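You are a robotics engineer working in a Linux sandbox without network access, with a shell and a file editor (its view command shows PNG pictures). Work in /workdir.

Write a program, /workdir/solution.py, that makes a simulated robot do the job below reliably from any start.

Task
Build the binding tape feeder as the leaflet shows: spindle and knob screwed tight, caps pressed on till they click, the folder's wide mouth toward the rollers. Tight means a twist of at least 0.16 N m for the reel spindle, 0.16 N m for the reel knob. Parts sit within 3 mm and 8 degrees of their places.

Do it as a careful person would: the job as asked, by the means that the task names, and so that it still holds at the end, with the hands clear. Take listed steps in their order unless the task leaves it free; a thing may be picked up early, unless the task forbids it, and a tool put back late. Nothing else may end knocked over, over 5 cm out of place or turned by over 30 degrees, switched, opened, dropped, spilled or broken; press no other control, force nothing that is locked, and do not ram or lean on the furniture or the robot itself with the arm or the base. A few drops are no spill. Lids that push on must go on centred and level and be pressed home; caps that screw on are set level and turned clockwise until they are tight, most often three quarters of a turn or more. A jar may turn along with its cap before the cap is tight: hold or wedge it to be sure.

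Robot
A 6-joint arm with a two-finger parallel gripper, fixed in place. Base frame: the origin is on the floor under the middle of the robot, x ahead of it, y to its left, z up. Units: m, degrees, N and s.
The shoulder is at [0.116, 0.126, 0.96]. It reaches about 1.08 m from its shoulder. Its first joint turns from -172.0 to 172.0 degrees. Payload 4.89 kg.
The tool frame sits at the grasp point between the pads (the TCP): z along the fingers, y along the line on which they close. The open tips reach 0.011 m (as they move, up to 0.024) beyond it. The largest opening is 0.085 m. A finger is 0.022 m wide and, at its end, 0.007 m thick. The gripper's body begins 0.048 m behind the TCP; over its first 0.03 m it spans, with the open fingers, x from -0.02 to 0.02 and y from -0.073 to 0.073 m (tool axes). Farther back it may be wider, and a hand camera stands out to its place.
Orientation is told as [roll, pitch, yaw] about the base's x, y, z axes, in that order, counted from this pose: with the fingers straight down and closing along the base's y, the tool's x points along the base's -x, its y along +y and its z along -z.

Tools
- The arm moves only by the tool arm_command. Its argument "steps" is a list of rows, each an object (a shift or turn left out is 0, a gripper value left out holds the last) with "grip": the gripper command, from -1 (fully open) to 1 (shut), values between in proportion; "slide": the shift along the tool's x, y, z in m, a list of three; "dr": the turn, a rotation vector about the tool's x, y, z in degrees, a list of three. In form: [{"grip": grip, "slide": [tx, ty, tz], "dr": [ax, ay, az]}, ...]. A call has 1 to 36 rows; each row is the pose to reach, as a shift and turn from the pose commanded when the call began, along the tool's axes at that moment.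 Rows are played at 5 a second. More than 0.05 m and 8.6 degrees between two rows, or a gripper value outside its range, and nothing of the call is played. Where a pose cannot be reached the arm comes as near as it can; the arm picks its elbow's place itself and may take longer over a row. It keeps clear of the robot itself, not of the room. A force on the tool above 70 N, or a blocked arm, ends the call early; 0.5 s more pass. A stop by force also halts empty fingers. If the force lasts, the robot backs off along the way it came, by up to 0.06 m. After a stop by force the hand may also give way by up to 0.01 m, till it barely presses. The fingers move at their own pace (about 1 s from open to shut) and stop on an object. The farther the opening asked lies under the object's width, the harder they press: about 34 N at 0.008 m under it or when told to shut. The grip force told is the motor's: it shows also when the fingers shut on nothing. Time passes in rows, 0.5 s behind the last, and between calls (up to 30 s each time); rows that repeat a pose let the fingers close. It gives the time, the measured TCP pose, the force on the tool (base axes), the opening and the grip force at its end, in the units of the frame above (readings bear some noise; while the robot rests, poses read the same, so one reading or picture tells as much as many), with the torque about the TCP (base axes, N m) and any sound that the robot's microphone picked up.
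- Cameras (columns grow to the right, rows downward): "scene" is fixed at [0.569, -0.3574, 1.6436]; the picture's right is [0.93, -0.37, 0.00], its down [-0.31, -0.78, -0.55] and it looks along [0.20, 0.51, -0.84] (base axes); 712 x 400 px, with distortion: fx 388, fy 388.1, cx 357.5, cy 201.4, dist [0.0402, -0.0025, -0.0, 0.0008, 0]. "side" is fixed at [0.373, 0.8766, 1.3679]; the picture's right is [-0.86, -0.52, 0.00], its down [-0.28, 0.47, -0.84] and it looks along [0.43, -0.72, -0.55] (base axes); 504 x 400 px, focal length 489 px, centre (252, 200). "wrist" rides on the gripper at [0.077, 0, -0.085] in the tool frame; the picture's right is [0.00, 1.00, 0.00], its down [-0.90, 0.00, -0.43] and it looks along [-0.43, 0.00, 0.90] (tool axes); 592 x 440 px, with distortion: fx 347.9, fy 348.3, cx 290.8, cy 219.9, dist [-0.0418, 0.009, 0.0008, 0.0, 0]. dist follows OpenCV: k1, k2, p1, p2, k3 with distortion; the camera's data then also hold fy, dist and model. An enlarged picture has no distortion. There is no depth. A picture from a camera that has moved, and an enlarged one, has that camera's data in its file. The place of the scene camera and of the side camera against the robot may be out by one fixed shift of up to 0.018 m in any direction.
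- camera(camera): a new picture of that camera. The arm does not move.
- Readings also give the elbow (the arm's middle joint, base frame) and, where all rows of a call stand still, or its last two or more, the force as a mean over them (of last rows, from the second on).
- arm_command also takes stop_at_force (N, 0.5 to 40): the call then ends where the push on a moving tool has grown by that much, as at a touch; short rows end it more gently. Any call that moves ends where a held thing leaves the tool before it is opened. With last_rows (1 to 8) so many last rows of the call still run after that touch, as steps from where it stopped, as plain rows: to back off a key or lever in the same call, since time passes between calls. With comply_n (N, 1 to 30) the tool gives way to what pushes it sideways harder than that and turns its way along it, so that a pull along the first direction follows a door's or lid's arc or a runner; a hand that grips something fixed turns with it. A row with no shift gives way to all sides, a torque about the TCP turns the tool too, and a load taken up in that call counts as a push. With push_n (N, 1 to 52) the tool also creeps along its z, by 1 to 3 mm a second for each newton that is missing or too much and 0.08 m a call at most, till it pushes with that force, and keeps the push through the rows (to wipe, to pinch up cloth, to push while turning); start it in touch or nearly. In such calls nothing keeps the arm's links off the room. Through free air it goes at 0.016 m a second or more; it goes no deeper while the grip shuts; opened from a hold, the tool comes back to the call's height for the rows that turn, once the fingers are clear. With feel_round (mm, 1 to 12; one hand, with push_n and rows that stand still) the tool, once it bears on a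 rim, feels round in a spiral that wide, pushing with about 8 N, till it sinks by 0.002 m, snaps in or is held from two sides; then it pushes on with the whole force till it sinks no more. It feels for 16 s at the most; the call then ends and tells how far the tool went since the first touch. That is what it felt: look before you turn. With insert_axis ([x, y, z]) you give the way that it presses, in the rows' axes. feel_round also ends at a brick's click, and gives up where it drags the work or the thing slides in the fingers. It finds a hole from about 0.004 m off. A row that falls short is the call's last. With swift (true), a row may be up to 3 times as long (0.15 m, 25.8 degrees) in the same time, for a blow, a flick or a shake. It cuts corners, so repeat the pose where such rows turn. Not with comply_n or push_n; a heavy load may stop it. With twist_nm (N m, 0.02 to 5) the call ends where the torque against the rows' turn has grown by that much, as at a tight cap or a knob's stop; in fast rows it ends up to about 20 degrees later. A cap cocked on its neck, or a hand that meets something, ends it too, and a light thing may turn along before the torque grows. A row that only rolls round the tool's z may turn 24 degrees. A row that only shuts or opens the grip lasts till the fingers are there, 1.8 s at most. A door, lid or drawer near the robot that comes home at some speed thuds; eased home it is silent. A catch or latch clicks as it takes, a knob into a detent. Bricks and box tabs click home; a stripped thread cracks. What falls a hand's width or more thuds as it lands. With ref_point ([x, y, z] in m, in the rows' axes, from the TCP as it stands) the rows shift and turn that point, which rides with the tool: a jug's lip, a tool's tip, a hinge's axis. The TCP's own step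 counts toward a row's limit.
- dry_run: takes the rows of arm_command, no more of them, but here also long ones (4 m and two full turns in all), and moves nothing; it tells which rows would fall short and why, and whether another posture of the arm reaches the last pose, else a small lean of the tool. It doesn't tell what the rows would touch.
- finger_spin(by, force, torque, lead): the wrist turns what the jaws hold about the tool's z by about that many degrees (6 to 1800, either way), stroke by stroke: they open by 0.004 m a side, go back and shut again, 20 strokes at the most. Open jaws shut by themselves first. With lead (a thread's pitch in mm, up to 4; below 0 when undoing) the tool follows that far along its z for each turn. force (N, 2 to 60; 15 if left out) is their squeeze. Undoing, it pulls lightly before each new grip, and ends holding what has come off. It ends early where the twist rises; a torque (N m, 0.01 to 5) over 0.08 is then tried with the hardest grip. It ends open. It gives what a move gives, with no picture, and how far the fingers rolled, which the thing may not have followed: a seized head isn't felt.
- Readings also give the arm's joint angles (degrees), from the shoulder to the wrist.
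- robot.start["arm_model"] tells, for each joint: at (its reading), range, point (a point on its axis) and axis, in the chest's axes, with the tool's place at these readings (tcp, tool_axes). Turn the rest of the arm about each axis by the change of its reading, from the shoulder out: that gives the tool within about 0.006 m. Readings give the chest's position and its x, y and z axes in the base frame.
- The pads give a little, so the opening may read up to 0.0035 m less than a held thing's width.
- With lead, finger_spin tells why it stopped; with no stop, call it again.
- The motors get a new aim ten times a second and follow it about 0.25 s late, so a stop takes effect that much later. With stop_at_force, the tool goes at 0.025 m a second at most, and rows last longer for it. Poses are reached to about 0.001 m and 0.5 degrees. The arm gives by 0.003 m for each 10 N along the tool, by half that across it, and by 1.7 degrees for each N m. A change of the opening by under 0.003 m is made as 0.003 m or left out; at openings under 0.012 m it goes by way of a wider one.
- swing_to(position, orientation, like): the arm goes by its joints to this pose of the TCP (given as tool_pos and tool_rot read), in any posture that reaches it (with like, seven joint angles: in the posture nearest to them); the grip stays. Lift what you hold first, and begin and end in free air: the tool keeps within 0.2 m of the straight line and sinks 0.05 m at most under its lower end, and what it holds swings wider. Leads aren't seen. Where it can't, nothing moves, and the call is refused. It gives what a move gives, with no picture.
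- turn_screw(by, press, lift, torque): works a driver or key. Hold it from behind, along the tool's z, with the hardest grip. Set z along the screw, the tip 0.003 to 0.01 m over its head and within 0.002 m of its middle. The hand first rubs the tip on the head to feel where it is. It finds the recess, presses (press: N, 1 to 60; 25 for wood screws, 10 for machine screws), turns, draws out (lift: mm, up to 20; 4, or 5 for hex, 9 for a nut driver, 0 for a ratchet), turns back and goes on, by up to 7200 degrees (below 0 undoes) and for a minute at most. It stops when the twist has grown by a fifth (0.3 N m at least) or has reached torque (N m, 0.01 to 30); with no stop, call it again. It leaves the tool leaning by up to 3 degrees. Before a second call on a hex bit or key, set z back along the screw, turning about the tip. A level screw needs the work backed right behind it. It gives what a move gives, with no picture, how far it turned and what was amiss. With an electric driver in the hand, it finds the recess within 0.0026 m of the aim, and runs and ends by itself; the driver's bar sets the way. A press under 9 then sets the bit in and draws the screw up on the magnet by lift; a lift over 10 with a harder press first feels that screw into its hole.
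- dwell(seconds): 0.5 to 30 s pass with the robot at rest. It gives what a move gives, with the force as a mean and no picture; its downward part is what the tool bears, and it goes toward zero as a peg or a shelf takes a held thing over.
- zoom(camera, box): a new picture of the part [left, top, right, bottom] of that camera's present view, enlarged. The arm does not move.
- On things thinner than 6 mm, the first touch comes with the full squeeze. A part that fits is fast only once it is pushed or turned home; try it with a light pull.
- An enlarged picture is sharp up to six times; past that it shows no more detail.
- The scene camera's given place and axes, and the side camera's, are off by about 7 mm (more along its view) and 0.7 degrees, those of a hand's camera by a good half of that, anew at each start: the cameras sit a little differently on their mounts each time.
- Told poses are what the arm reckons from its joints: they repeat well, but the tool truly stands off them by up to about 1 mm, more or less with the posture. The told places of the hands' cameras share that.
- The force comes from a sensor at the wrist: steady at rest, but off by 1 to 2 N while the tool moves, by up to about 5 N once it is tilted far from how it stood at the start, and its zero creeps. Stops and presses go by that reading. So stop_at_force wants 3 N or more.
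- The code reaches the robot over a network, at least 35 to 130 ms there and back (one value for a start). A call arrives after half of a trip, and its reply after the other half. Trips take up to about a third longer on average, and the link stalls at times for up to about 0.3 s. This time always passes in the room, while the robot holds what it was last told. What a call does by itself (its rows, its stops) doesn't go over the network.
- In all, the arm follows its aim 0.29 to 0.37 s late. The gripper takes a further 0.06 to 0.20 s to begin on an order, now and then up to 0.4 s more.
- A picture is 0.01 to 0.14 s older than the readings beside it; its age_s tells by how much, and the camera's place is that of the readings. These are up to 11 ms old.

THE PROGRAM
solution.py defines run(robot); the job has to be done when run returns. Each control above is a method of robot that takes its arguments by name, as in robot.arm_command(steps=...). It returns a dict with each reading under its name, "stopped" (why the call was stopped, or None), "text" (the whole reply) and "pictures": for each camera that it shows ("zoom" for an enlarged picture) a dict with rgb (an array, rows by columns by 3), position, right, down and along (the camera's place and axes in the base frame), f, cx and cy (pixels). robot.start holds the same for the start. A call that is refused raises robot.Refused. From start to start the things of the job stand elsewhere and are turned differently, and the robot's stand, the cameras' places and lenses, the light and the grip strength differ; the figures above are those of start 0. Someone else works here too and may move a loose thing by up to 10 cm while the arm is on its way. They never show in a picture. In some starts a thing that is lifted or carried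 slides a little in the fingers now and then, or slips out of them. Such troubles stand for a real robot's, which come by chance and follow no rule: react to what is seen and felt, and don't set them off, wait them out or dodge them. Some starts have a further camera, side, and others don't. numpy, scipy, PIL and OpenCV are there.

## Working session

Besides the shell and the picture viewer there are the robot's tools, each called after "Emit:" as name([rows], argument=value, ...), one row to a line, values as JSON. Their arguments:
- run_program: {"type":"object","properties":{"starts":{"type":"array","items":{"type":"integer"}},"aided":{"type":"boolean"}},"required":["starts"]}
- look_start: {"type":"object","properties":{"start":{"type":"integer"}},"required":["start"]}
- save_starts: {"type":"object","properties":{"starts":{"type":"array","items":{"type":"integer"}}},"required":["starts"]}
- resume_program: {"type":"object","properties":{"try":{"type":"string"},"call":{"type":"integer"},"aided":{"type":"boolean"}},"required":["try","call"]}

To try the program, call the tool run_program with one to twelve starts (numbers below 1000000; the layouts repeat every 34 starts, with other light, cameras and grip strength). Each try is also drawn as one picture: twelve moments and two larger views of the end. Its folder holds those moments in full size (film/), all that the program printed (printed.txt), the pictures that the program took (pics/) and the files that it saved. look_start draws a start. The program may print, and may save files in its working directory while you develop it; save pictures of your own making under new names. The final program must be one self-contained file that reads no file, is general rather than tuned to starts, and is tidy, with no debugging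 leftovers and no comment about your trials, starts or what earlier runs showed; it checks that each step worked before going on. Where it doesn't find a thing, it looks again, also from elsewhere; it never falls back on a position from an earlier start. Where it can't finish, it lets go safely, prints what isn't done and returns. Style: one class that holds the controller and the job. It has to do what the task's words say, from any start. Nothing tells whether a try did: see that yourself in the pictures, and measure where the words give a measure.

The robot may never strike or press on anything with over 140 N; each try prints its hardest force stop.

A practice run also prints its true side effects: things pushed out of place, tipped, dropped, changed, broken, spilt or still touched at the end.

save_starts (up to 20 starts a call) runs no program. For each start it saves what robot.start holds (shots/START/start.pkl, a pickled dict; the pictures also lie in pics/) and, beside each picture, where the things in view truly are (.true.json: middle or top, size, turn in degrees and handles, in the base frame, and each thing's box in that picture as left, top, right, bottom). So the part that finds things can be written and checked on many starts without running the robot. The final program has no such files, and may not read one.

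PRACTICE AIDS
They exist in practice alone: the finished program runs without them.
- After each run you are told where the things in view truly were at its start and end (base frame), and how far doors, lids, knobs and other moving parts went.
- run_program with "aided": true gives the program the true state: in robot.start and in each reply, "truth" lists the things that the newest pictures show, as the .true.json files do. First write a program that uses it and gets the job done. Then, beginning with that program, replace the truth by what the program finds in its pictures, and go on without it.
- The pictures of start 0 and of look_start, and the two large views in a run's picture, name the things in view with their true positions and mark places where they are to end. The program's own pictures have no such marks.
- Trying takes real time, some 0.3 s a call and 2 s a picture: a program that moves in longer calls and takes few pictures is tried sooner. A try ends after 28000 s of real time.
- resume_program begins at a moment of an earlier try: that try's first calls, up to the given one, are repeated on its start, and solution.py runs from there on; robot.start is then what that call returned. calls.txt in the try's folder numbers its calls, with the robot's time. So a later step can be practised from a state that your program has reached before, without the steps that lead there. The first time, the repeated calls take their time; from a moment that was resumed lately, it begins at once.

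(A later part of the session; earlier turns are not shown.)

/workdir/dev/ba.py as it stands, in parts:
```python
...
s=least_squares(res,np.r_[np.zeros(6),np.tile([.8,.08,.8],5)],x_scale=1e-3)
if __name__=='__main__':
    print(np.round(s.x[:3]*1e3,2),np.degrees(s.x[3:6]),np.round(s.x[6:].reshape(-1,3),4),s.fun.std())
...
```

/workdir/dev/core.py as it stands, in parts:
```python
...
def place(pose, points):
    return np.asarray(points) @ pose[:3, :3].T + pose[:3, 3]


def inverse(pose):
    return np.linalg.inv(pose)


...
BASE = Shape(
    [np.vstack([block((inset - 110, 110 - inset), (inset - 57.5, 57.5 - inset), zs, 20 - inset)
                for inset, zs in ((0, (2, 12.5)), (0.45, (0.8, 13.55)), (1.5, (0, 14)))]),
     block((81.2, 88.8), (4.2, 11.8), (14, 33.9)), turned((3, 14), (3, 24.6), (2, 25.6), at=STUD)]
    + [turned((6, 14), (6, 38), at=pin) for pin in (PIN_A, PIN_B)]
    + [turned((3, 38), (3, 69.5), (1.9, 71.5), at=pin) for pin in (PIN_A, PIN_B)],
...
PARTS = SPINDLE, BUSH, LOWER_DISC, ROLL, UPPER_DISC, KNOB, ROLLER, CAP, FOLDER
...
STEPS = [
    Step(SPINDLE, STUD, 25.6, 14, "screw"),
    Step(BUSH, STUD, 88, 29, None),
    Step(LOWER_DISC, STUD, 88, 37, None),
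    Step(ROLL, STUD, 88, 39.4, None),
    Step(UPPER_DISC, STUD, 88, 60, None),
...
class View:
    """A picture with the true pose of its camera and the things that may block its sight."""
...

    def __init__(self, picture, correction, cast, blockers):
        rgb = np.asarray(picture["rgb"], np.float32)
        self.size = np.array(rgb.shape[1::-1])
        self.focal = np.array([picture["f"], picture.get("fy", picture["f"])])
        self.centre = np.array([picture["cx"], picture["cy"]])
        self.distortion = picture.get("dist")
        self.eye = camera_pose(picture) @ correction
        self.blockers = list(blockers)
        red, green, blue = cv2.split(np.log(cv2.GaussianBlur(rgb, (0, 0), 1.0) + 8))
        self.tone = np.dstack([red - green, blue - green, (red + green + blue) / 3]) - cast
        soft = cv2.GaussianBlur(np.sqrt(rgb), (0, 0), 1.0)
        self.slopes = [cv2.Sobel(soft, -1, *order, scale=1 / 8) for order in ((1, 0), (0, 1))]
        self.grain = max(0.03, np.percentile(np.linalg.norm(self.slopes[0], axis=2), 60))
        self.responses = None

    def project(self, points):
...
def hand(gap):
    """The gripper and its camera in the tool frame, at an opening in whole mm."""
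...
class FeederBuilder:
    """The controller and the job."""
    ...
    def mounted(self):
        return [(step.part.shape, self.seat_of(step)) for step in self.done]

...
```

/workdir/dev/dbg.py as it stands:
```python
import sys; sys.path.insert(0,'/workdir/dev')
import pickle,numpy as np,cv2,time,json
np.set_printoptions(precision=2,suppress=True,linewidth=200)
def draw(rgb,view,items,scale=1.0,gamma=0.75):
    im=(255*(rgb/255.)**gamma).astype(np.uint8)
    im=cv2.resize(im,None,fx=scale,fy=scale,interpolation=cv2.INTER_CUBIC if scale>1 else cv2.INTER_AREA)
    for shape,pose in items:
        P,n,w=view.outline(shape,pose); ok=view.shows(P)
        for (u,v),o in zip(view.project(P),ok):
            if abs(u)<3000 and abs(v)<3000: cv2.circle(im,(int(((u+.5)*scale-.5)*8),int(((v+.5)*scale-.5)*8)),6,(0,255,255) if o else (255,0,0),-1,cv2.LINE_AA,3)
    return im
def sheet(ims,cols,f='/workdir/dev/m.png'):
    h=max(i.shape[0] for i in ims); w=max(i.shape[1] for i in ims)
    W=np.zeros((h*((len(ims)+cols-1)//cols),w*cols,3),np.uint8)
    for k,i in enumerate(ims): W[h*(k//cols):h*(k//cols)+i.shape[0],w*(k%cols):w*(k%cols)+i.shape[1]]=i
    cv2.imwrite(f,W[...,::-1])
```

```bash
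cd /workdir; grep -v '^   #' runs/012_start15/log.txt | grep -v '^sightings\|^plan_mount\|^confirm' | sed 's/ up\[[^]]*\]//g' | cut -c1-210 | head -190
```

```text
fit_base(V3,<[804.1 119.5 741.6] yaw94.7>) -> (0.395,<[805.6 117.3 745.3] yaw94.8>)  [0.1s]
fit_base(V3,<[804.1 119.5 741.6] yaw-85.3>) -> (0.73,<[800.6 116.7 746.4] yaw-85.1>)  [0.1s]
fit_base(V3,<[1045.7    4.2  687.6] yaw90.0>) -> (0.359,<[1040.4    1.7  692. ] yaw90.5>)  [0.1s]
fit_base(V3,<[1045.7    4.2  687.6] yaw-90.0>) -> (0.375,<[1035.5    6.4  698.5] yaw-89.8>)  [0.1s]
spot_base(V3) -> True  [0.4s]
fit_base(V18,<[801.6 118.7 746.4] yaw94.8>) -> (0.364,<[803.9 116.7 746.4] yaw94.7>)  [0.1s]
fit_base(V18,<[801.6 118.7 746.4] yaw-85.2>) -> (0.722,<[800.5 116.3 746.4] yaw-85.2>)  [0.1s]
fit_base(V18,<[991.5  47.7 746.4] yaw103.4>) -> (0,<[998.2  57.1 746.4] yaw94.9>)  [0.1s]
fit_base(V18,<[991.5  47.7 746.4] yaw-76.6>) -> (0,<[997.7  62.3 746.4] yaw-85.3>)  [0.1s]
spot_base(V18) -> True  [0.4s]
calibrate() -> None  [3.1s]
find(spindle) -> <[782.8 -77.8 755.1] yaw0.0>  [0.6s]
plan_grasp(spindle,<[782.8 -77.8 755.1] yaw0.0>) -> <[782.8 -77.8 784.9] yaw160.0>  [0.1s]
measure(spindle,<[782.8 -77.8 755.1] yaw0.0>) -> (0.939,<[783.2 -77.6 755.1] yaw0.0>)  [0.1s]
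measure(spindle,<[783.2 -77.6 755.1] yaw0.0>) -> (0.968,<[783.1 -77.8 755.1] yaw0.0>)  [0.1s]
pick(spindle,<[782.8 -77.8 755.1] yaw0.0>) -> None  [0.3s]
fit_base(V53,<[800.  115.  750.1] yaw-85.5>) -> (0.928,<[800.  115.1 750.1] yaw-85.5>)  [0.1s]
measure(spindle,<[795.3 167.1 860.7] yaw134.2>) -> (0.969,<[795.2 167.5 860.3] yaw134.2>)  [0.1s]
NOTE hold 0.969 [-0.27 -0.03  0.13] [ 0.25 -0.91]
NOTE lower 5.9 [-0.02 -0.39] (0.6,-0.1,0.3) None
NOTE stroke 0 False -110.2 [ 0.1  0.  -0.7] (1.2,0.3,0.3) (-0.06,0.12,0.03) 0.0255 22.4 None
NOTE stroke 1 False -110.4 [-0.3  0.1 -1.3] (-0.8,-2.6,-0.3) (0.01,0.16,0.02) 0.026 17.3 None
NOTE stroke 2 False -110.4 [-0.1 -0.3 -1.9] (-0.5,-2.6,0.8) (-0.08,0.1,0.02) 0.0255 21 None
NOTE stroke 3 False -110.5 [-0.2 -0.3 -2.7] (-0.9,-3,-0.5) (-0.14,0.02,0.02) 0.0255 17.2 None
NOTE stroke 4 False -110.5 [-0.3 -0.3 -3.2] (1.2,-3,0.5) (0.03,0.33,0.04) 0.026 20.9 None
NOTE stroke 5 False -110.5 [-0.2  0.  -3.9] (0.8,-2.5,0) (-0.04,0.26,0.01) 0.026 21.6 None
NOTE stroke 6 False -110.5 [-0.2 -0.1 -5. ] (-1,-3.6,-0.3) (-0.04,0.05,0.02) 0.026 17.4 None
NOTE stroke 7 False -110.3 [-0.3 -0.5 -5.6] (-1.4,-3,0.3) (-0.03,-0.08,0.03) 0.0255 17.5 None
NOTE stroke 8 False -110.5 [-0.2  0.2 -6.2] (0,0.4,0.6) (-0.04,0.07,-0.02) 0.0255 16.4 None
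NOTE stroke 9 True -55.3 [-0.1  0.2 -6.5] (0.3,-0.7,-0.1) (0.08,0.06,-0.13) 0.0255 17.2 None
NOTE tight True 28.4 (0.01,0,-0.28) None stopped in row 3: the torque grew by the amount asked; the commanded pose is now the measured one
fit_base(V112,<[800.  115.1 750.1] yaw-85.5>) -> (0.753,<[799.6 115.1 750.1] yaw-85.3>)  [0.1s]
NOTE seated 0.921 [-0.08  0.16 -0.22]
is_seated(spindle(-52, 0)) -> True  [0.2s]
assemble(spindle(-52, 0)) -> None  [1.6s]
find(bush) -> <[683.2 -75.8 755.4] yaw0.0>  [0.4s]
plan_grasp(bush,<[683.2 -75.8 755.4] yaw0.0>) -> <[683.2 -75.8 780.7] yaw140.0>  [0.1s]
measure(bush,<[683.2 -75.8 755.4] yaw0.0>) -> (0.994,<[683.1 -75.8 755.4] yaw0.0>)  [0.1s]
measure(bush,<[683.1 -75.8 755.4] yaw0.0>) -> (0.991,<[683.2 -75.5 755.4] yaw0.0>)  [0.1s]
pick(bush,<[683.2 -75.8 755.4] yaw0.0>) -> None  [0.3s]
fit_base(V128,<[799.6 115.1 750.1] yaw-85.3>) -> (0.769,<[799.6 115.1 750.1] yaw-85.3>)  [0.1s]
measure(bush,<[794.9 166.9 860.7] yaw44.4>) -> (0.971,<[795.6 166.9 859.7] yaw44.4>)  [0.1s]
NOTE hold 0.971 [-0.7   0.05  1.1 ] [ 1.56 -0.32]
NOTE lower 0.163 [-0.42 -0.09] (0.1,-1.5,0.3) None
fit_base(V136,<[799.6 115.1 750.1] yaw-85.3>) -> (0.803,<[799.6 115.2 750.1] yaw-85.3>)  [0.1s]
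NOTE seated 0.995 [-0.36 -0.2   0.97]
is_seated(bush(-52, 0)) -> True  [0.2s]
assemble(bush(-52, 0)) -> None  [1.2s]
find(lower disc) -> <[769.6 480.2 755.4] yaw0.0>  [0.6s]
plan_grasp(lower disc,<[769.6 480.2 755.4] yaw0.0>) -> <[769.6 480.2 784.3] yaw-150.0>  [0.1s]
measure(lower disc,<[769.6 480.2 755.4] yaw0.0>) -> (0.944,<[769.6 480.  755.4] yaw0.0>)  [0.1s]
measure(lower disc,<[769.6 480.  755.4] yaw0.0>) -> (0.902,<[769.6 480.1 755.4] yaw0.0>)  [0.1s]
pick(lower disc,<[769.6 480.2 755.4] yaw0.0>) -> None  [0.3s]
fit_base(V152,<[799.6 115.2 750.1] yaw-85.3>) -> (0.791,<[799.6 115.  750.1] yaw-85.3>)  [0.1s]
measure(lower disc,<[795.4 166.5 860. ] yaw-25.2>) -> (0.924,<[795.4 166.6 860.5] yaw-25.2>)  [0.1s]
NOTE hold 0.924 [-0.06  0.02 -0.5 ] [-0.58 -0.11]
NOTE lower 0.0548 [0.26 0.08] (0,-0.3,0.3) None
fit_base(V160,<[799.6 115.  750.1] yaw-85.3>) -> (0.779,<[799.7 115.2 750.1] yaw-85.3>)  [0.1s]
NOTE seated 0.975 [ 0.25 -0.14  0.52]
is_seated(lower disc(-52, 0)) -> True  [0.3s]
assemble(lower disc(-52, 0)) -> None  [1.4s]
find(tape roll) -> <[669.6 404.9 754.7] yaw0.0>  [0.6s]
plan_grasp(tape roll,<[669.6 404.9 754.7] yaw0.0>) -> <[669.6 404.9 777.9] yaw-160.0>  [0.1s]
measure(tape roll,<[669.6 404.9 754.7] yaw0.0>) -> (0.984,<[669.9 405.1 754.7] yaw0.0>)  [0.1s]
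measure(tape roll,<[669.9 405.1 754.7] yaw0.0>) -> (0.884,<[670.2 405.4 754.7] yaw0.0>)  [0.1s]
pick(tape roll,<[669.6 404.9 754.7] yaw0.0>) -> None  [0.3s]
fit_base(V176,<[799.7 115.2 750.1] yaw-85.3>) -> (0.794,<[799.6 115.  750.1] yaw-85.3>)  [0.1s]
measure(tape roll,<[794.9 166.5 860.7] yaw-15.1>) -> (0.888,<[794.5 166.5 861.3] yaw-15.1>)  [0.1s]
NOTE hold 0.888 [ 0.43 -0.15 -0.47] [0.32 0.46]
NOTE lower -0.795 [0.01 0.07] (-0.6,-0.6,4.5) None
fit_base(V184,<[799.6 115.  750.1] yaw-85.3>) -> (0.763,<[799.4 114.9 750.1] yaw-85.3>)  [0.1s]
NOTE seated 1 [-0.37 -0.33 -0.08]
is_seated(tape roll(-52, 0)) -> True  [0.3s]
assemble(tape roll(-52, 0)) -> None  [1.4s]
find(upper disc) -> <[769.9 330.1 755. ] yaw0.0>  [0.7s]
plan_grasp(upper disc,<[769.9 330.1 755. ] yaw0.0>) -> <[769.9 330.1 782.8] yaw-160.0>  [0.1s]
measure(upper disc,<[769.9 330.1 755. ] yaw0.0>) -> (0.968,<[769.8 330.  755. ] yaw0.0>)  [0.1s]
measure(upper disc,<[769.8 330.  755. ] yaw0.0>) -> (0.917,<[769.7 330.3 755. ] yaw0.0>)  [0.1s]
pick(upper disc,<[769.9 330.1 755. ] yaw0.0>) -> None  [0.3s]
fit_base(V200,<[799.4 114.9 750.1] yaw-85.3>) -> (0.826,<[799.8 115.1 750.1] yaw-85.3>)  [0.1s]
measure(upper disc,<[795.5 166.7 859.9] yaw-15.3>) -> (0.93,<[795.5 166.8 860. ] yaw-15.3>)  [0.1s]
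NOTE hold 0.93 [ 0.07 -0.03 -0.06] [-0.2  -0.17]
NOTE lower -0.42 [ 0.03 -0.01] (-0.1,0.1,1.1) None
fit_base(V207,<[799.8 115.1 750.1] yaw-85.3>) -> (0.774,<[799.5 115.2 750.1] yaw-85.4>)  [0.1s]
NOTE seated 0.957 [ 0.11 -0.11  0.48]
is_seated(upper disc(-52, 0)) -> True  [0.3s]
assemble(upper disc(-52, 0)) -> None  [1.5s]
find(knob) -> <[ 781.8 -147.6  754.8] yaw0.0>  [0.5s]
plan_grasp(knob,<[ 781.8 -147.6  754.8] yaw0.0>) -> <[ 781.8 -147.6  781.2] yaw160.0>  [0.2s]
measure(knob,<[ 781.8 -147.6  754.8] yaw0.0>) -> (0.84,<[ 782.  -147.6  754.8] yaw0.0>)  [0.1s]
measure(knob,<[ 782.  -147.6  754.8] yaw0.0>) -> (0.795,<[ 782.2 -148.   754.8] yaw0.0>)  [0.1s]
pick(knob,<[ 781.8 -147.6  754.8] yaw0.0>) -> None  [0.3s]
fit_base(V224,<[799.5 115.2 750.1] yaw-85.4>) -> (0.93,<[799.6 115.1 750.1] yaw-85.3>)  [0.1s]
measure(knob,<[794.8 167.6 860.6] yaw134.6>) -> (0.806,<[794.8 167.3 860.3] yaw134.7>)  [0.1s]
NOTE hold 0.806 [0.12 0.1  0.42] [-1.16  2.41]
NOTE lower 4.94 [-0.17  0.04] (0.4,0.3,0.3) None
NOTE stroke 0 False -110.2 [ 0.2  0.5 -0.6] (0.7,0,0.1) (0,0.08,0.03) 0.0283 20.6 None
NOTE stroke 1 False -110.0 [-0.1  0.  -1.1] (-0.2,-0.2,0.4) (-0.02,0.04,0.02) 0.0288 19.8 None
NOTE stroke 2 False -110.0 [-0.1  0.7 -1.7] (0.2,0,-0.1) (-0.03,0.02,0.04) 0.0291 20.5 None
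NOTE stroke 3 False -110.0 [ 0.   0.1 -2.6] (0.1,-0.4,0.5) (0.03,0.01,0.04) 0.0297 16.8 None
NOTE stroke 4 False -110.1 [ 0.1  0.2 -3.1] (1.3,-0.3,0) (0.06,0.13,0.05) 0.03 21.2 None
NOTE stroke 5 False -109.9 [-0.1  0.2 -3.8] (0.5,0.1,0.2) (-0.05,0.04,0.02) 0.03 17.2 None
NOTE stroke 6 False -109.9 [ 0.   0.3 -4.6] (1.2,0.1,-0.2) (-0.01,0.13,0.02) 0.03 17.2 None
NOTE stroke 7 False -110.1 [ 0.   0.2 -5.1] (0.5,-0.9,-0.1) (0.1,0.07,0) 0.0297 17.6 None
NOTE stroke 8 False -110.0 [ 0.   0.4 -5.2] (0.5,-0.8,-0.6) (0.1,0.06,0.03) 0.0291 17 None
NOTE stroke 9 True -60 [ 0.   0.3 -5.1] (1.8,0.1,-0.6) (-0.04,0.22,-0.23) 0.0283 20.8 None
NOTE tight True 29.7 (0.09,0.05,-0.28) None stopped in row 3: the torque grew by the amount asked; the commanded pose is now the measured one
fit_base(V283,<[799.6 115.1 750.1] yaw-85.3>) -> (0.779,<[799.6 115.1 750.1] yaw-85.3>)  [0.1s]
NOTE seated 0.769 [-0.    0.18 -0.42]
is_seated(knob(-52, 0)) -> True  [0.2s]
assemble(knob(-52, 0)) -> None  [1.4s]
find(roller) -> <[ 780.2 -217.8  755.7] yaw0.0>  [0.4s]
plan_grasp(roller,<[ 780.2 -217.8  755.7] yaw0.0>) -> <[ 780.2 -217.8  787.9] yaw150.0>  [0.1s]
measure(roller,<[ 780.2 -217.8  755.7] yaw0.0>) -> (0.999,<[ 780.4 -217.4  755.7] yaw0.0>)  [0.0s]
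measure(roller,<[ 780.4 -217.4  755.7] yaw0.0>) -> (0.955,<[ 780.4 -217.6  755.7] yaw0.0>)  [0.1s]
pick(roller,<[ 780.2 -217.8  755.7] yaw0.0>) -> None  [0.2s]
fit_base(V299,<[799.6 115.1 750.1] yaw-85.3>) -> (0.702,<[799.9 115.1 750.1] yaw-85.5>)  [0.1s]
measure(roller,<[778.8  73.7 860.6] yaw24.9>) -> (0.973,<[780.   73.5 859.9] yaw25.0>)  [0.1s]
NOTE hold 0.973 [-1.24  0.1   0.67] [-1.61 -0.3 ]
NOTE lower -0.00242 [-0.2   0.29] (0.8,0.2,-0.1) None
fit_base(V306,<[799.9 115.1 750.1] yaw-85.5>) -> (0.812,<[799.9 115.  750.1] yaw-85.2>)  [0.1s]
NOTE seated 0.981 [-0.12  0.21  1.07]
is_seated(roller(40, -24)) -> True  [0.2s]
assemble(roller(40, -24)) -> None  [1.1s]
find(roller) -> <[ 779.3 -277.9  755. ] yaw0.0>  [0.5s]
plan_grasp(roller,<[ 779.3 -277.9  755. ] yaw0.0>) -> <[ 779.3 -277.9  787.1] yaw150.0>  [0.1s]
measure(roller,<[ 779.3 -277.9  755. ] yaw0.0>) -> (0.963,<[ 779.5 -277.8  755. ] yaw0.0>)  [0.1s]
measure(roller,<[ 779.5 -277.8  755. ] yaw0.0>) -> (0.902,<[ 779.1 -278.2  755. ] yaw0.0>)  [0.1s]
pick(roller,<[ 779.3 -277.9  755. ] yaw0.0>) -> None  [0.2s]
fit_base(V322,<[799.9 115.  750.1] yaw-85.2>) -> (0.85,<[799.7 115.3 750.1] yaw-85.2>)  [0.1s]
measure(roller,<[828.7  89.3 859.9] yaw-5.2>) -> (0.889,<[827.8  89.8 860.2] yaw-5.2>)  [0.1s]
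NOTE hold 0.889 [ 1.13 -0.07 -0.19] [ 2.59 -1.54]
NOTE lower -0.657 [0.01 0.49] (-0.3,-0.7,3.1) None
fit_base(V329,<[799.7 115.3 750.1] yaw-85.2>) -> (0.749,<[799.5 115.3 750.1] yaw-85.2>)  [0.1s]
NOTE seated 0.985 [-0.01  0.23  0.47]
is_seated(roller(28, 26)) -> True  [0.2s]
assemble(roller(28, 26)) -> None  [1.2s]
find(cap) -> <[ 680.  -225.9  755.6] yaw0.0>  [0.4s]
plan_grasp(cap,<[ 680.  -225.9  755.6] yaw0.0>) -> <[ 680.  -225.9  781.8] yaw150.0>  [0.1s]
measure(cap,<[ 680.  -225.9  755.6] yaw0.0>) -> (1,<[ 680.2 -225.7  755.6] yaw0.0>)  [0.1s]
measure(cap,<[ 680.2 -225.7  755.6] yaw0.0>) -> (1,<[ 680.  -226.1  755.6] yaw0.0>)  [0.1s]
pick(cap,<[ 680.  -225.9  755.6] yaw0.0>) -> None  [0.2s]
fit_base(V345,<[799.5 115.3 750.1] yaw-85.2>) -> (0.653,<[802.1 115.3 750.1] yaw-85.2>)  [0.1s]
measure(cap,<[779.3  73.4 860.6] yaw24.6>) -> (1,<[781.2  73.1 858. ] yaw24.6>)  [0.1s]
NOTE hold 1 [-1.84 -0.07  2.41] [-1.19  0.18]
NOTE lower 6.04 [ 0.09 -0.42] (0.5,-1,0.7) None
NOTE lower 5.94 [ 0.33 -0.42] (0.2,-1.1,0.9) None
NOTE lower 5.64 [ 0.79 -0.32] (0.1,-1.1,0.9) None
NOTE lower 5.24 [ 0.49 -0.12] (1.1,-0.5,1.3) None
assemble(cap(40, -24)) !! the cap doesn't go down on its post
PRINT Trying again: the cap doesn't go down on its post.
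put_back() -> None  [0.0s]
find(cap) -> <[ 679.1 -280.8  755.2] yaw0.0>  [0.4s]
plan_grasp(cap,<[ 679.1 -280.8  755.2] yaw0.0>) -> <[ 679.1 -280.8  781.5] yaw140.0>  [0.1s]
measure(cap,<[ 679.1 -280.8  755.2] yaw0.0>) -> (1,<[ 679.4 -280.9  755.2] yaw0.0>)  [0.1s]
measure(cap,<[ 679.4 -280.9  755.2] yaw0.0>) -> (1,<[ 679.1 -281.3  755.2] yaw0.0>)  [0.1s]
pick(cap,<[ 679.1 -280.8  755.2] yaw0.0>) -> None  [0.2s]
fit_base(V372,<[802.1 115.3 750.1] yaw-85.2>) -> (0.642,<[801.8 115.2 750.1] yaw-85.2>)  [0.1s]
measure(cap,<[781.5  73.2 861. ] yaw34.9>) -> (0.934,<[782.9  73.1 859.3] yaw34.9>)  [0.1s]
NOTE hold 0.934 [-1.38 -0.    1.82] [-0.86  0.18]
NOTE lower 5.54 [0.15 0.12] (0.3,-0.2,0.4) None
NOTE lower 5.44 [0.11 0.12] (0.2,-0.2,0.9) None
NOTE lower 5.44 [0.31 0.22] (-0.3,0.1,1.6) None
NOTE lower 5.14 [0.81 0.22] (0.3,-0.2,1.6) None
assemble(cap(40, -24)) !! the cap doesn't go down on its post
PRINT Trying again: the cap doesn't go down on its post.
put_back() -> None  [0.0s]
PRINT Not done: cap
```

```bash
cd /workdir; cat >> dev/dbg.py <<'E'
import glob,core
from core import *
BY={p.name:p for p in PARTS}
def load(run,n):
    run=glob.glob('/workdir/runs/%s*'%run)[0]
    if run not in _C: _C[run]=pickle.load(open(run+'/views.pkl','rb'))
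    d=_C[run][n]; f=glob.glob(run+'/pics/%03d_*.png'%n)[0]
    pic=dict(d,rgb=cv2.imread(f)[...,::-1].copy())
    v=View(pic,d['correction'],d['cast'],[(hand(round(d['gap']*1e3)),d['tool'])]); v.d=d; v.rgb=pic['rgb']; v.n=n
    return v
_C={}
def builder(v):
    b=FeederBuilder.__new__(FeederBuilder); d=v.d
    b.base=d['base']; b.held=BY.get(d['held']); b.in_hand=d['in_hand']; b.tool=d['tool']; b.gap=d['gap']; b.done=STEPS[:d['done']]; b.correction=d['correction']; b.cast=d['cast']; b.view=lambda *a,**k: v
    return b
def show(run,ns,cols=2,scale=1.2,f='/workdir/dev/m.png',k=-1):
    ims=[]
    for n in ns:
        v=load(run,n); items=[]
        if v.d['fits'] and k is not None:
            name,p0,p,eye=v.d['fits'][k]; v.eye=eye; items=[(BASE if name=='base' else BY[name].shape,p)]
            if name=='base' and v.d['base'] is not None:
                b=builder(v); v.blockers+=b.mounted()+([(b.held.shape,b.tool@b.in_hand)] if b.held else [])
        im=draw(v.rgb,v,items,scale); cv2.putText(im,str(n),(5,20),0,.7,(255,255,0),2); ims.append(im)
    sheet(ims,cols,f)
if __name__=='__main__':
    show(sys.argv[1],[int(x) for x in sys.argv[2].split(',')],*[t(x) for t,x in zip((int,float),sys.argv[3:])])
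E
grep '^   #' runs/012_start15/log.txt | head -17 | cut -c1-150; python3 dev/dbg.py 012 345,372,5,7,9,11 3 0.9
```

```text
   #2 t2 arm_c n8  pos[0.6213, 0.0988, 1.1993] rot[0.2, -8.0, 10.0] F[0.0, -0.4, -0.1] T[0.04, 0.01, 0.01] gap85.1/0  
   #3 view f348
   #4 t5 arm_c n7  pos[0.7219, 0.1035, 1.0047] rot[-0.1, 0.1, 8.9] F[0.4, 1.2, 0.1] T[-0.18, 0.05, 0.01] gap85.1/0  
   #5 view f823
   #6 t8 arm_c n12  pos[0.791, 0.1377, 0.8856] rot[-0.1, 0.0, -66.0] F[0.5, 0.1, 0.4] T[-0.04, 0.06, 0.01] gap85.1/0  
   #7 view f402
   #8 t13 arm_c n18  pos[0.7973, 0.1018, 0.8858] rot[0.2, 0.0, 56.8] F[0.1, 0.1, 0.1] T[-0.02, 0.02, -0.01] gap85.1/0  
   #9 t15 arm_c n5  pos[0.7978, 0.0942, 0.8855] rot[-0.2, 0.0, 83.9] F[-0.1, 0.5, 0.4] T[-0.08, -0.02, 0.0] gap85.1/0  
   #10 view f405
   #11 t18 arm_c n13  pos[0.7017, 0.1012, 0.8868] rot[0.0, -25.2, 8.9] F[1.5, -0.6, 0.2] T[0.04, 0.21, 0.02] gap85.1/0  
   #12 view f551
   #13 t20 arm_c n5  pos[0.7722, 0.1811, 0.8851] rot[0.0, 0.0, 14.2] F[-0.1, -0.3, -0.1] T[0.04, -0.02, 0.0] gap85.1/0  
   #14 view f518
   #15 t22 arm_c n5  pos[0.784, 0.0451, 0.8853] rot[-0.1, 0.0, 3.7] F[0.0, -0.1, 0.5] T[0.01, 0.03, 0.0] gap85.1/0  
   #16 view f514
   #17 t24 arm_c n4  pos[0.7357, 0.1066, 0.9612] rot[0.0, 0.1, 9.1] F[0.4, -0.2, -0.3] T[0.01, 0.05, 0.0] gap85.1/0  
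   #18 view f348Traceback (most recent call last):
  File "/workdir/dev/dbg.py", line 43, in <module>
    show(sys.argv[1],[int(x) for x in sys.argv[2].split(',')],*[t(x) for t,x in zip((int,float),sys.argv[3:])])
    ~~~~^^^^^^^^^^^^^^^^^^^^^^^^^^^^^^^^^^^^^^^^^^^^^^^^^^^^^^^^^^^^^^^^^^^^^^^^^^^^^^^^^^^^^^^^^^^^^^^^^^^^^^^
  File "/workdir/dev/dbg.py", line 35, in show
    v=load(run,n); items=[]
  File "/workdir/dev/dbg.py", line 23, in load
    d=_C[run][n]; f=glob.glob(run+'/pics/%03d_*.png'%n)[0]
                    ~~~~~~~~~~~~~~~~~~~~~~~~~~~~~~~~~~~^^^
IndexError: list index out of range
```

View /workdir/dev/m.png

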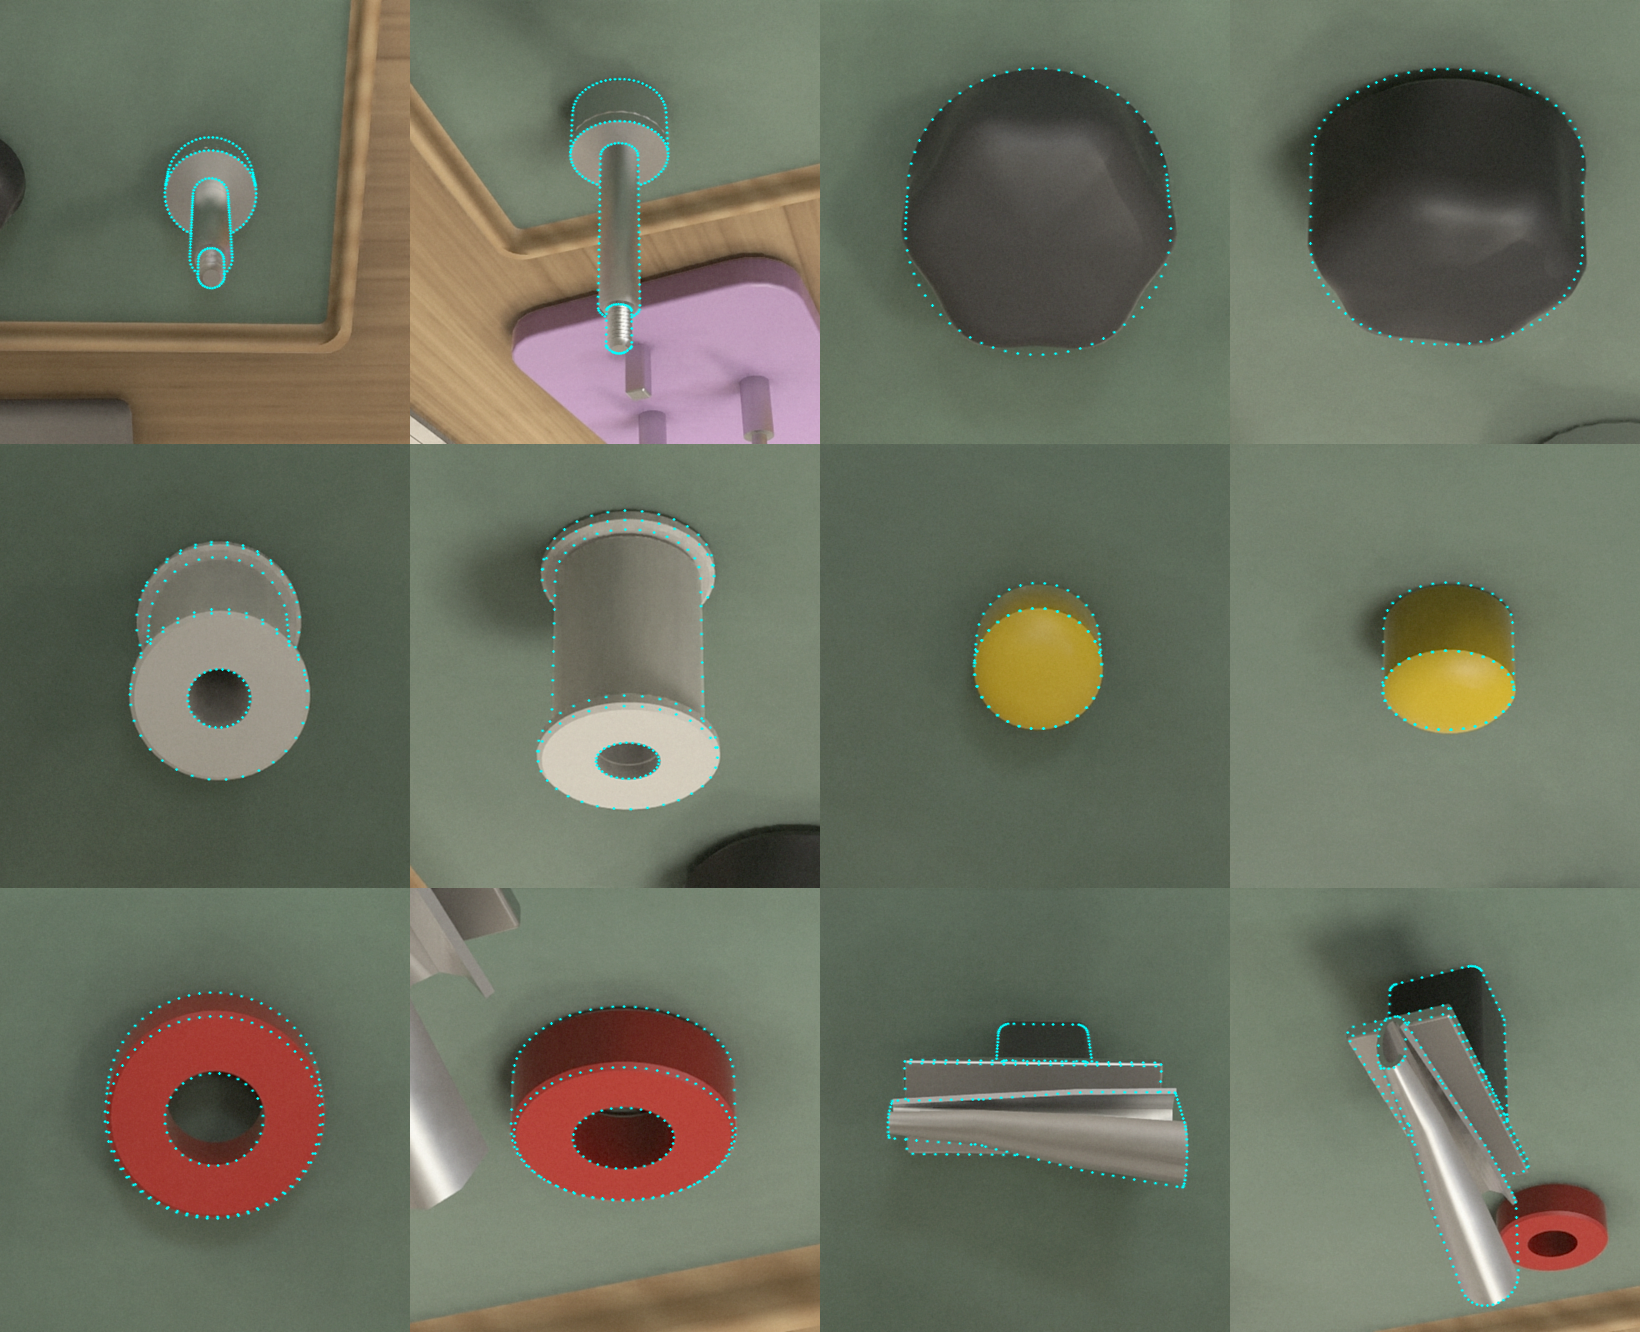

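```bash
cd /workdir; ls runs/012_start15/pics | grep png | head -8; ls runs/012_start15/pics | grep png | tail -3;  ls runs/012_start15/pics | grep -c png; grep -c view runs/012_start15/log.txt; head -8 runs/012_start15/calls.txt | cut -c1-200; du -sh runs/012_start15; df -h . | tail -1
```

```text
000_scene.png
000_side.png
000_wrist.png
001_wrist.png
003_wrist.png
006_zoom.png
008_zoom.png
012_zoom.png
415_zoom.png
418_zoom.png
419_zoom.png
97
93
1 0.1 s camera
2 2.4 s arm_command
3 2.5 s camera
4 5.1 s arm_command
5 5.2 s zoom
6 8.4 s arm_command
7 8.4 s zoom
8 12.8 s arm_command
39M	runs/012_start15
/dev/vda        252G  1.9G   80G   3% /
```

```bash
cd /workdir; python3 - <<'E'
s=open('dev/dbg.py').read()
s=s.replace("f=glob.glob(run+'/pics/%03d_*.png'%n)[0]","fs=sorted((f for f in glob.glob(run+'/pics/*.png') if '/000_' not in f),key=lambda f:int(f.split('/')[-1].split('_')[0])); ks=sorted(_C[run]); f=fs[ks.index(n)-len(ks)]")
open('dev/dbg.py','w').write(s)
E
python3 dev/dbg.py 012 345,372,5,7,10,12 3 0.9
```

```text
(no output)
```

View /workdir/dev/m.png

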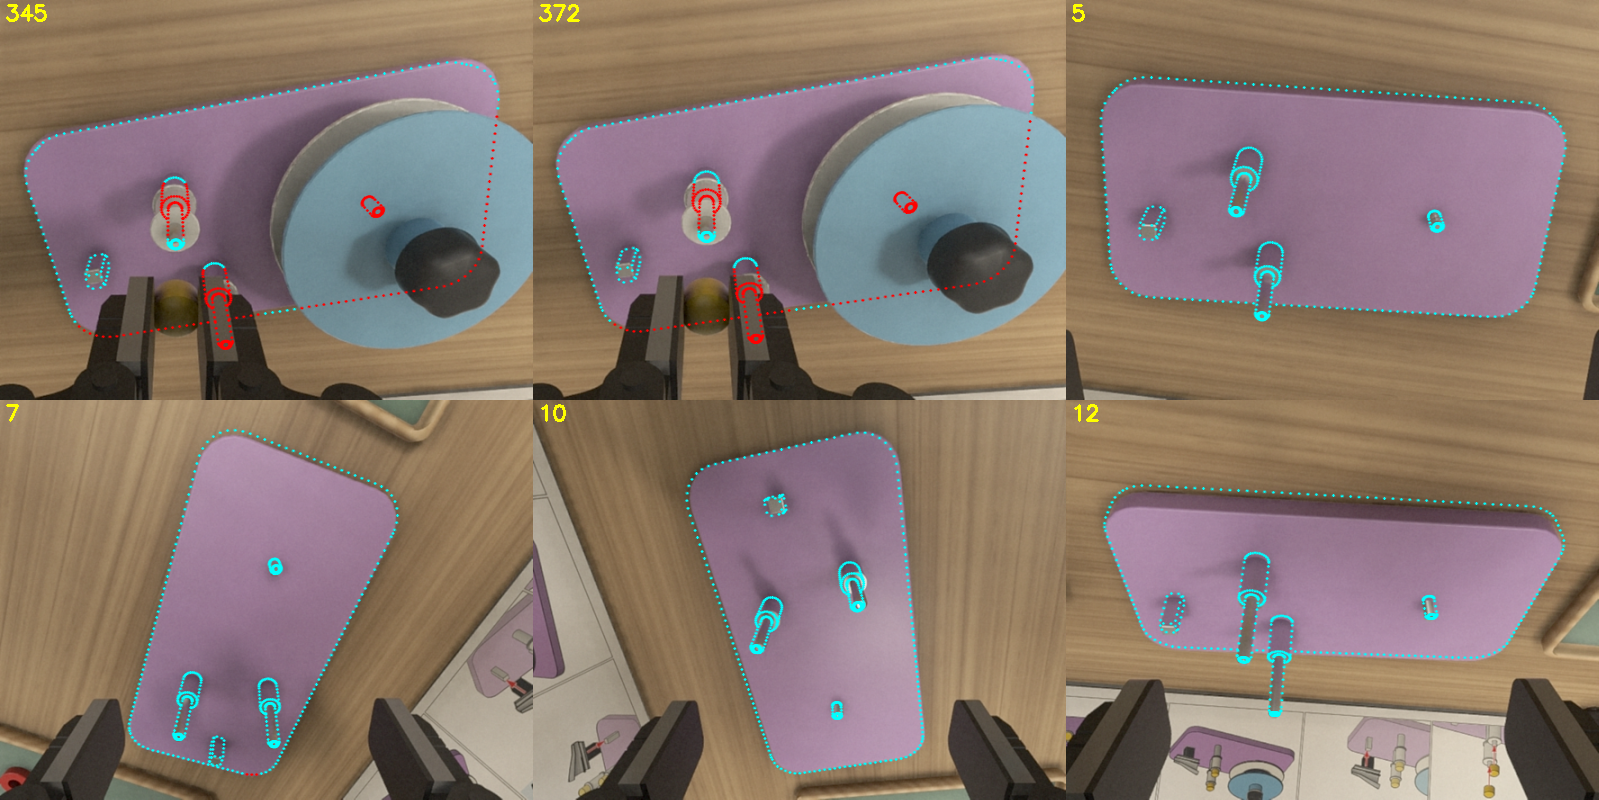

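```bash
cd /workdir; cat > dev/t.py <<'E'
from dbg import *
for n in (27,29,32,20,22,25):
  try: v=load('012',n)
  except Exception as e: print(n,'x'); continue
  name,p0,P,eye=v.d['fits'][-1]; v.eye=eye
  e=place(inverse(P),eye[:3,3])*1e3
  if e[1]>-57: print(n,e); continue
  zs=np.arange(-3,19,1.0); xs=np.linspace(-80,80,60)
  pts=np.stack([np.c_[xs,[-57.5]*60,[z]*60] for z in zs])*1e-3
  px=np.float32(v.project(place(P,pts)))
  c=cv2.remap(v.rgb.astype(np.float32),px,None,cv2.INTER_LINEAR).mean(1)
  print(n,e,'\n',zs.astype(int),'\n',c[:,0].round().astype(int),'\n',c[:,2].round().astype(int))
E
grep 'view' runs/012_start15/log.txt | sed -n 8,16p | tr '\n' ' '; python3 dev/t.py
```

```text
   #18 view f348    #20 view f825    #22 view f403    #25 view f405    #27 view f553    #29 view f516    #31 view f512    #33 view f348    #35 view f348 27 [  15.42 -208.26  184.23] 
 [-3 -2 -1  0  1  2  3  4  5  6  7  8  9 10 11 12 13 14 15 16 17 18] 
 [ 97  93  86  78  67  55  60  69  69  72  74  76  77  78  78  79  88 123 146 141 141 141] 
 [ 49  47  44  39  34  27  37  51  56  58  60  61  62  63  63  65  75 113 137 132 132 133]
29 [-53.92 -99.56 224.43] 
 [-3 -2 -1  0  1  2  3  4  5  6  7  8  9 10 11 12 13 14 15 16 17 18] 
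 [ 86  85  84  83  82  83  84  86  88  89  91  91  92  93  93  94  96 103 113 124 133 139] 
 [ 48  48  47  48  48  50  53  57  62  65  68  69  71  72  74  76  81  90 103 116 126 133]
32 x
20 [  11.89 -157.59  345.03] 
 [-3 -2 -1  0  1  2  3  4  5  6  7  8  9 10 11 12 13 14 15 16 17 18] 
 [ 84  82  79  78  77  76  76  77  78  79  80  80  82  83  84  88 100 117 132 141 143 139] 
 [ 46  45  44  44  45  48  51  54  58  60  61  62  64  65  68  74  88 107 124 134 136 132]
22 [-95.36 -33.58 224.43]
25 [ 98.64 -18.41 224.42]
```

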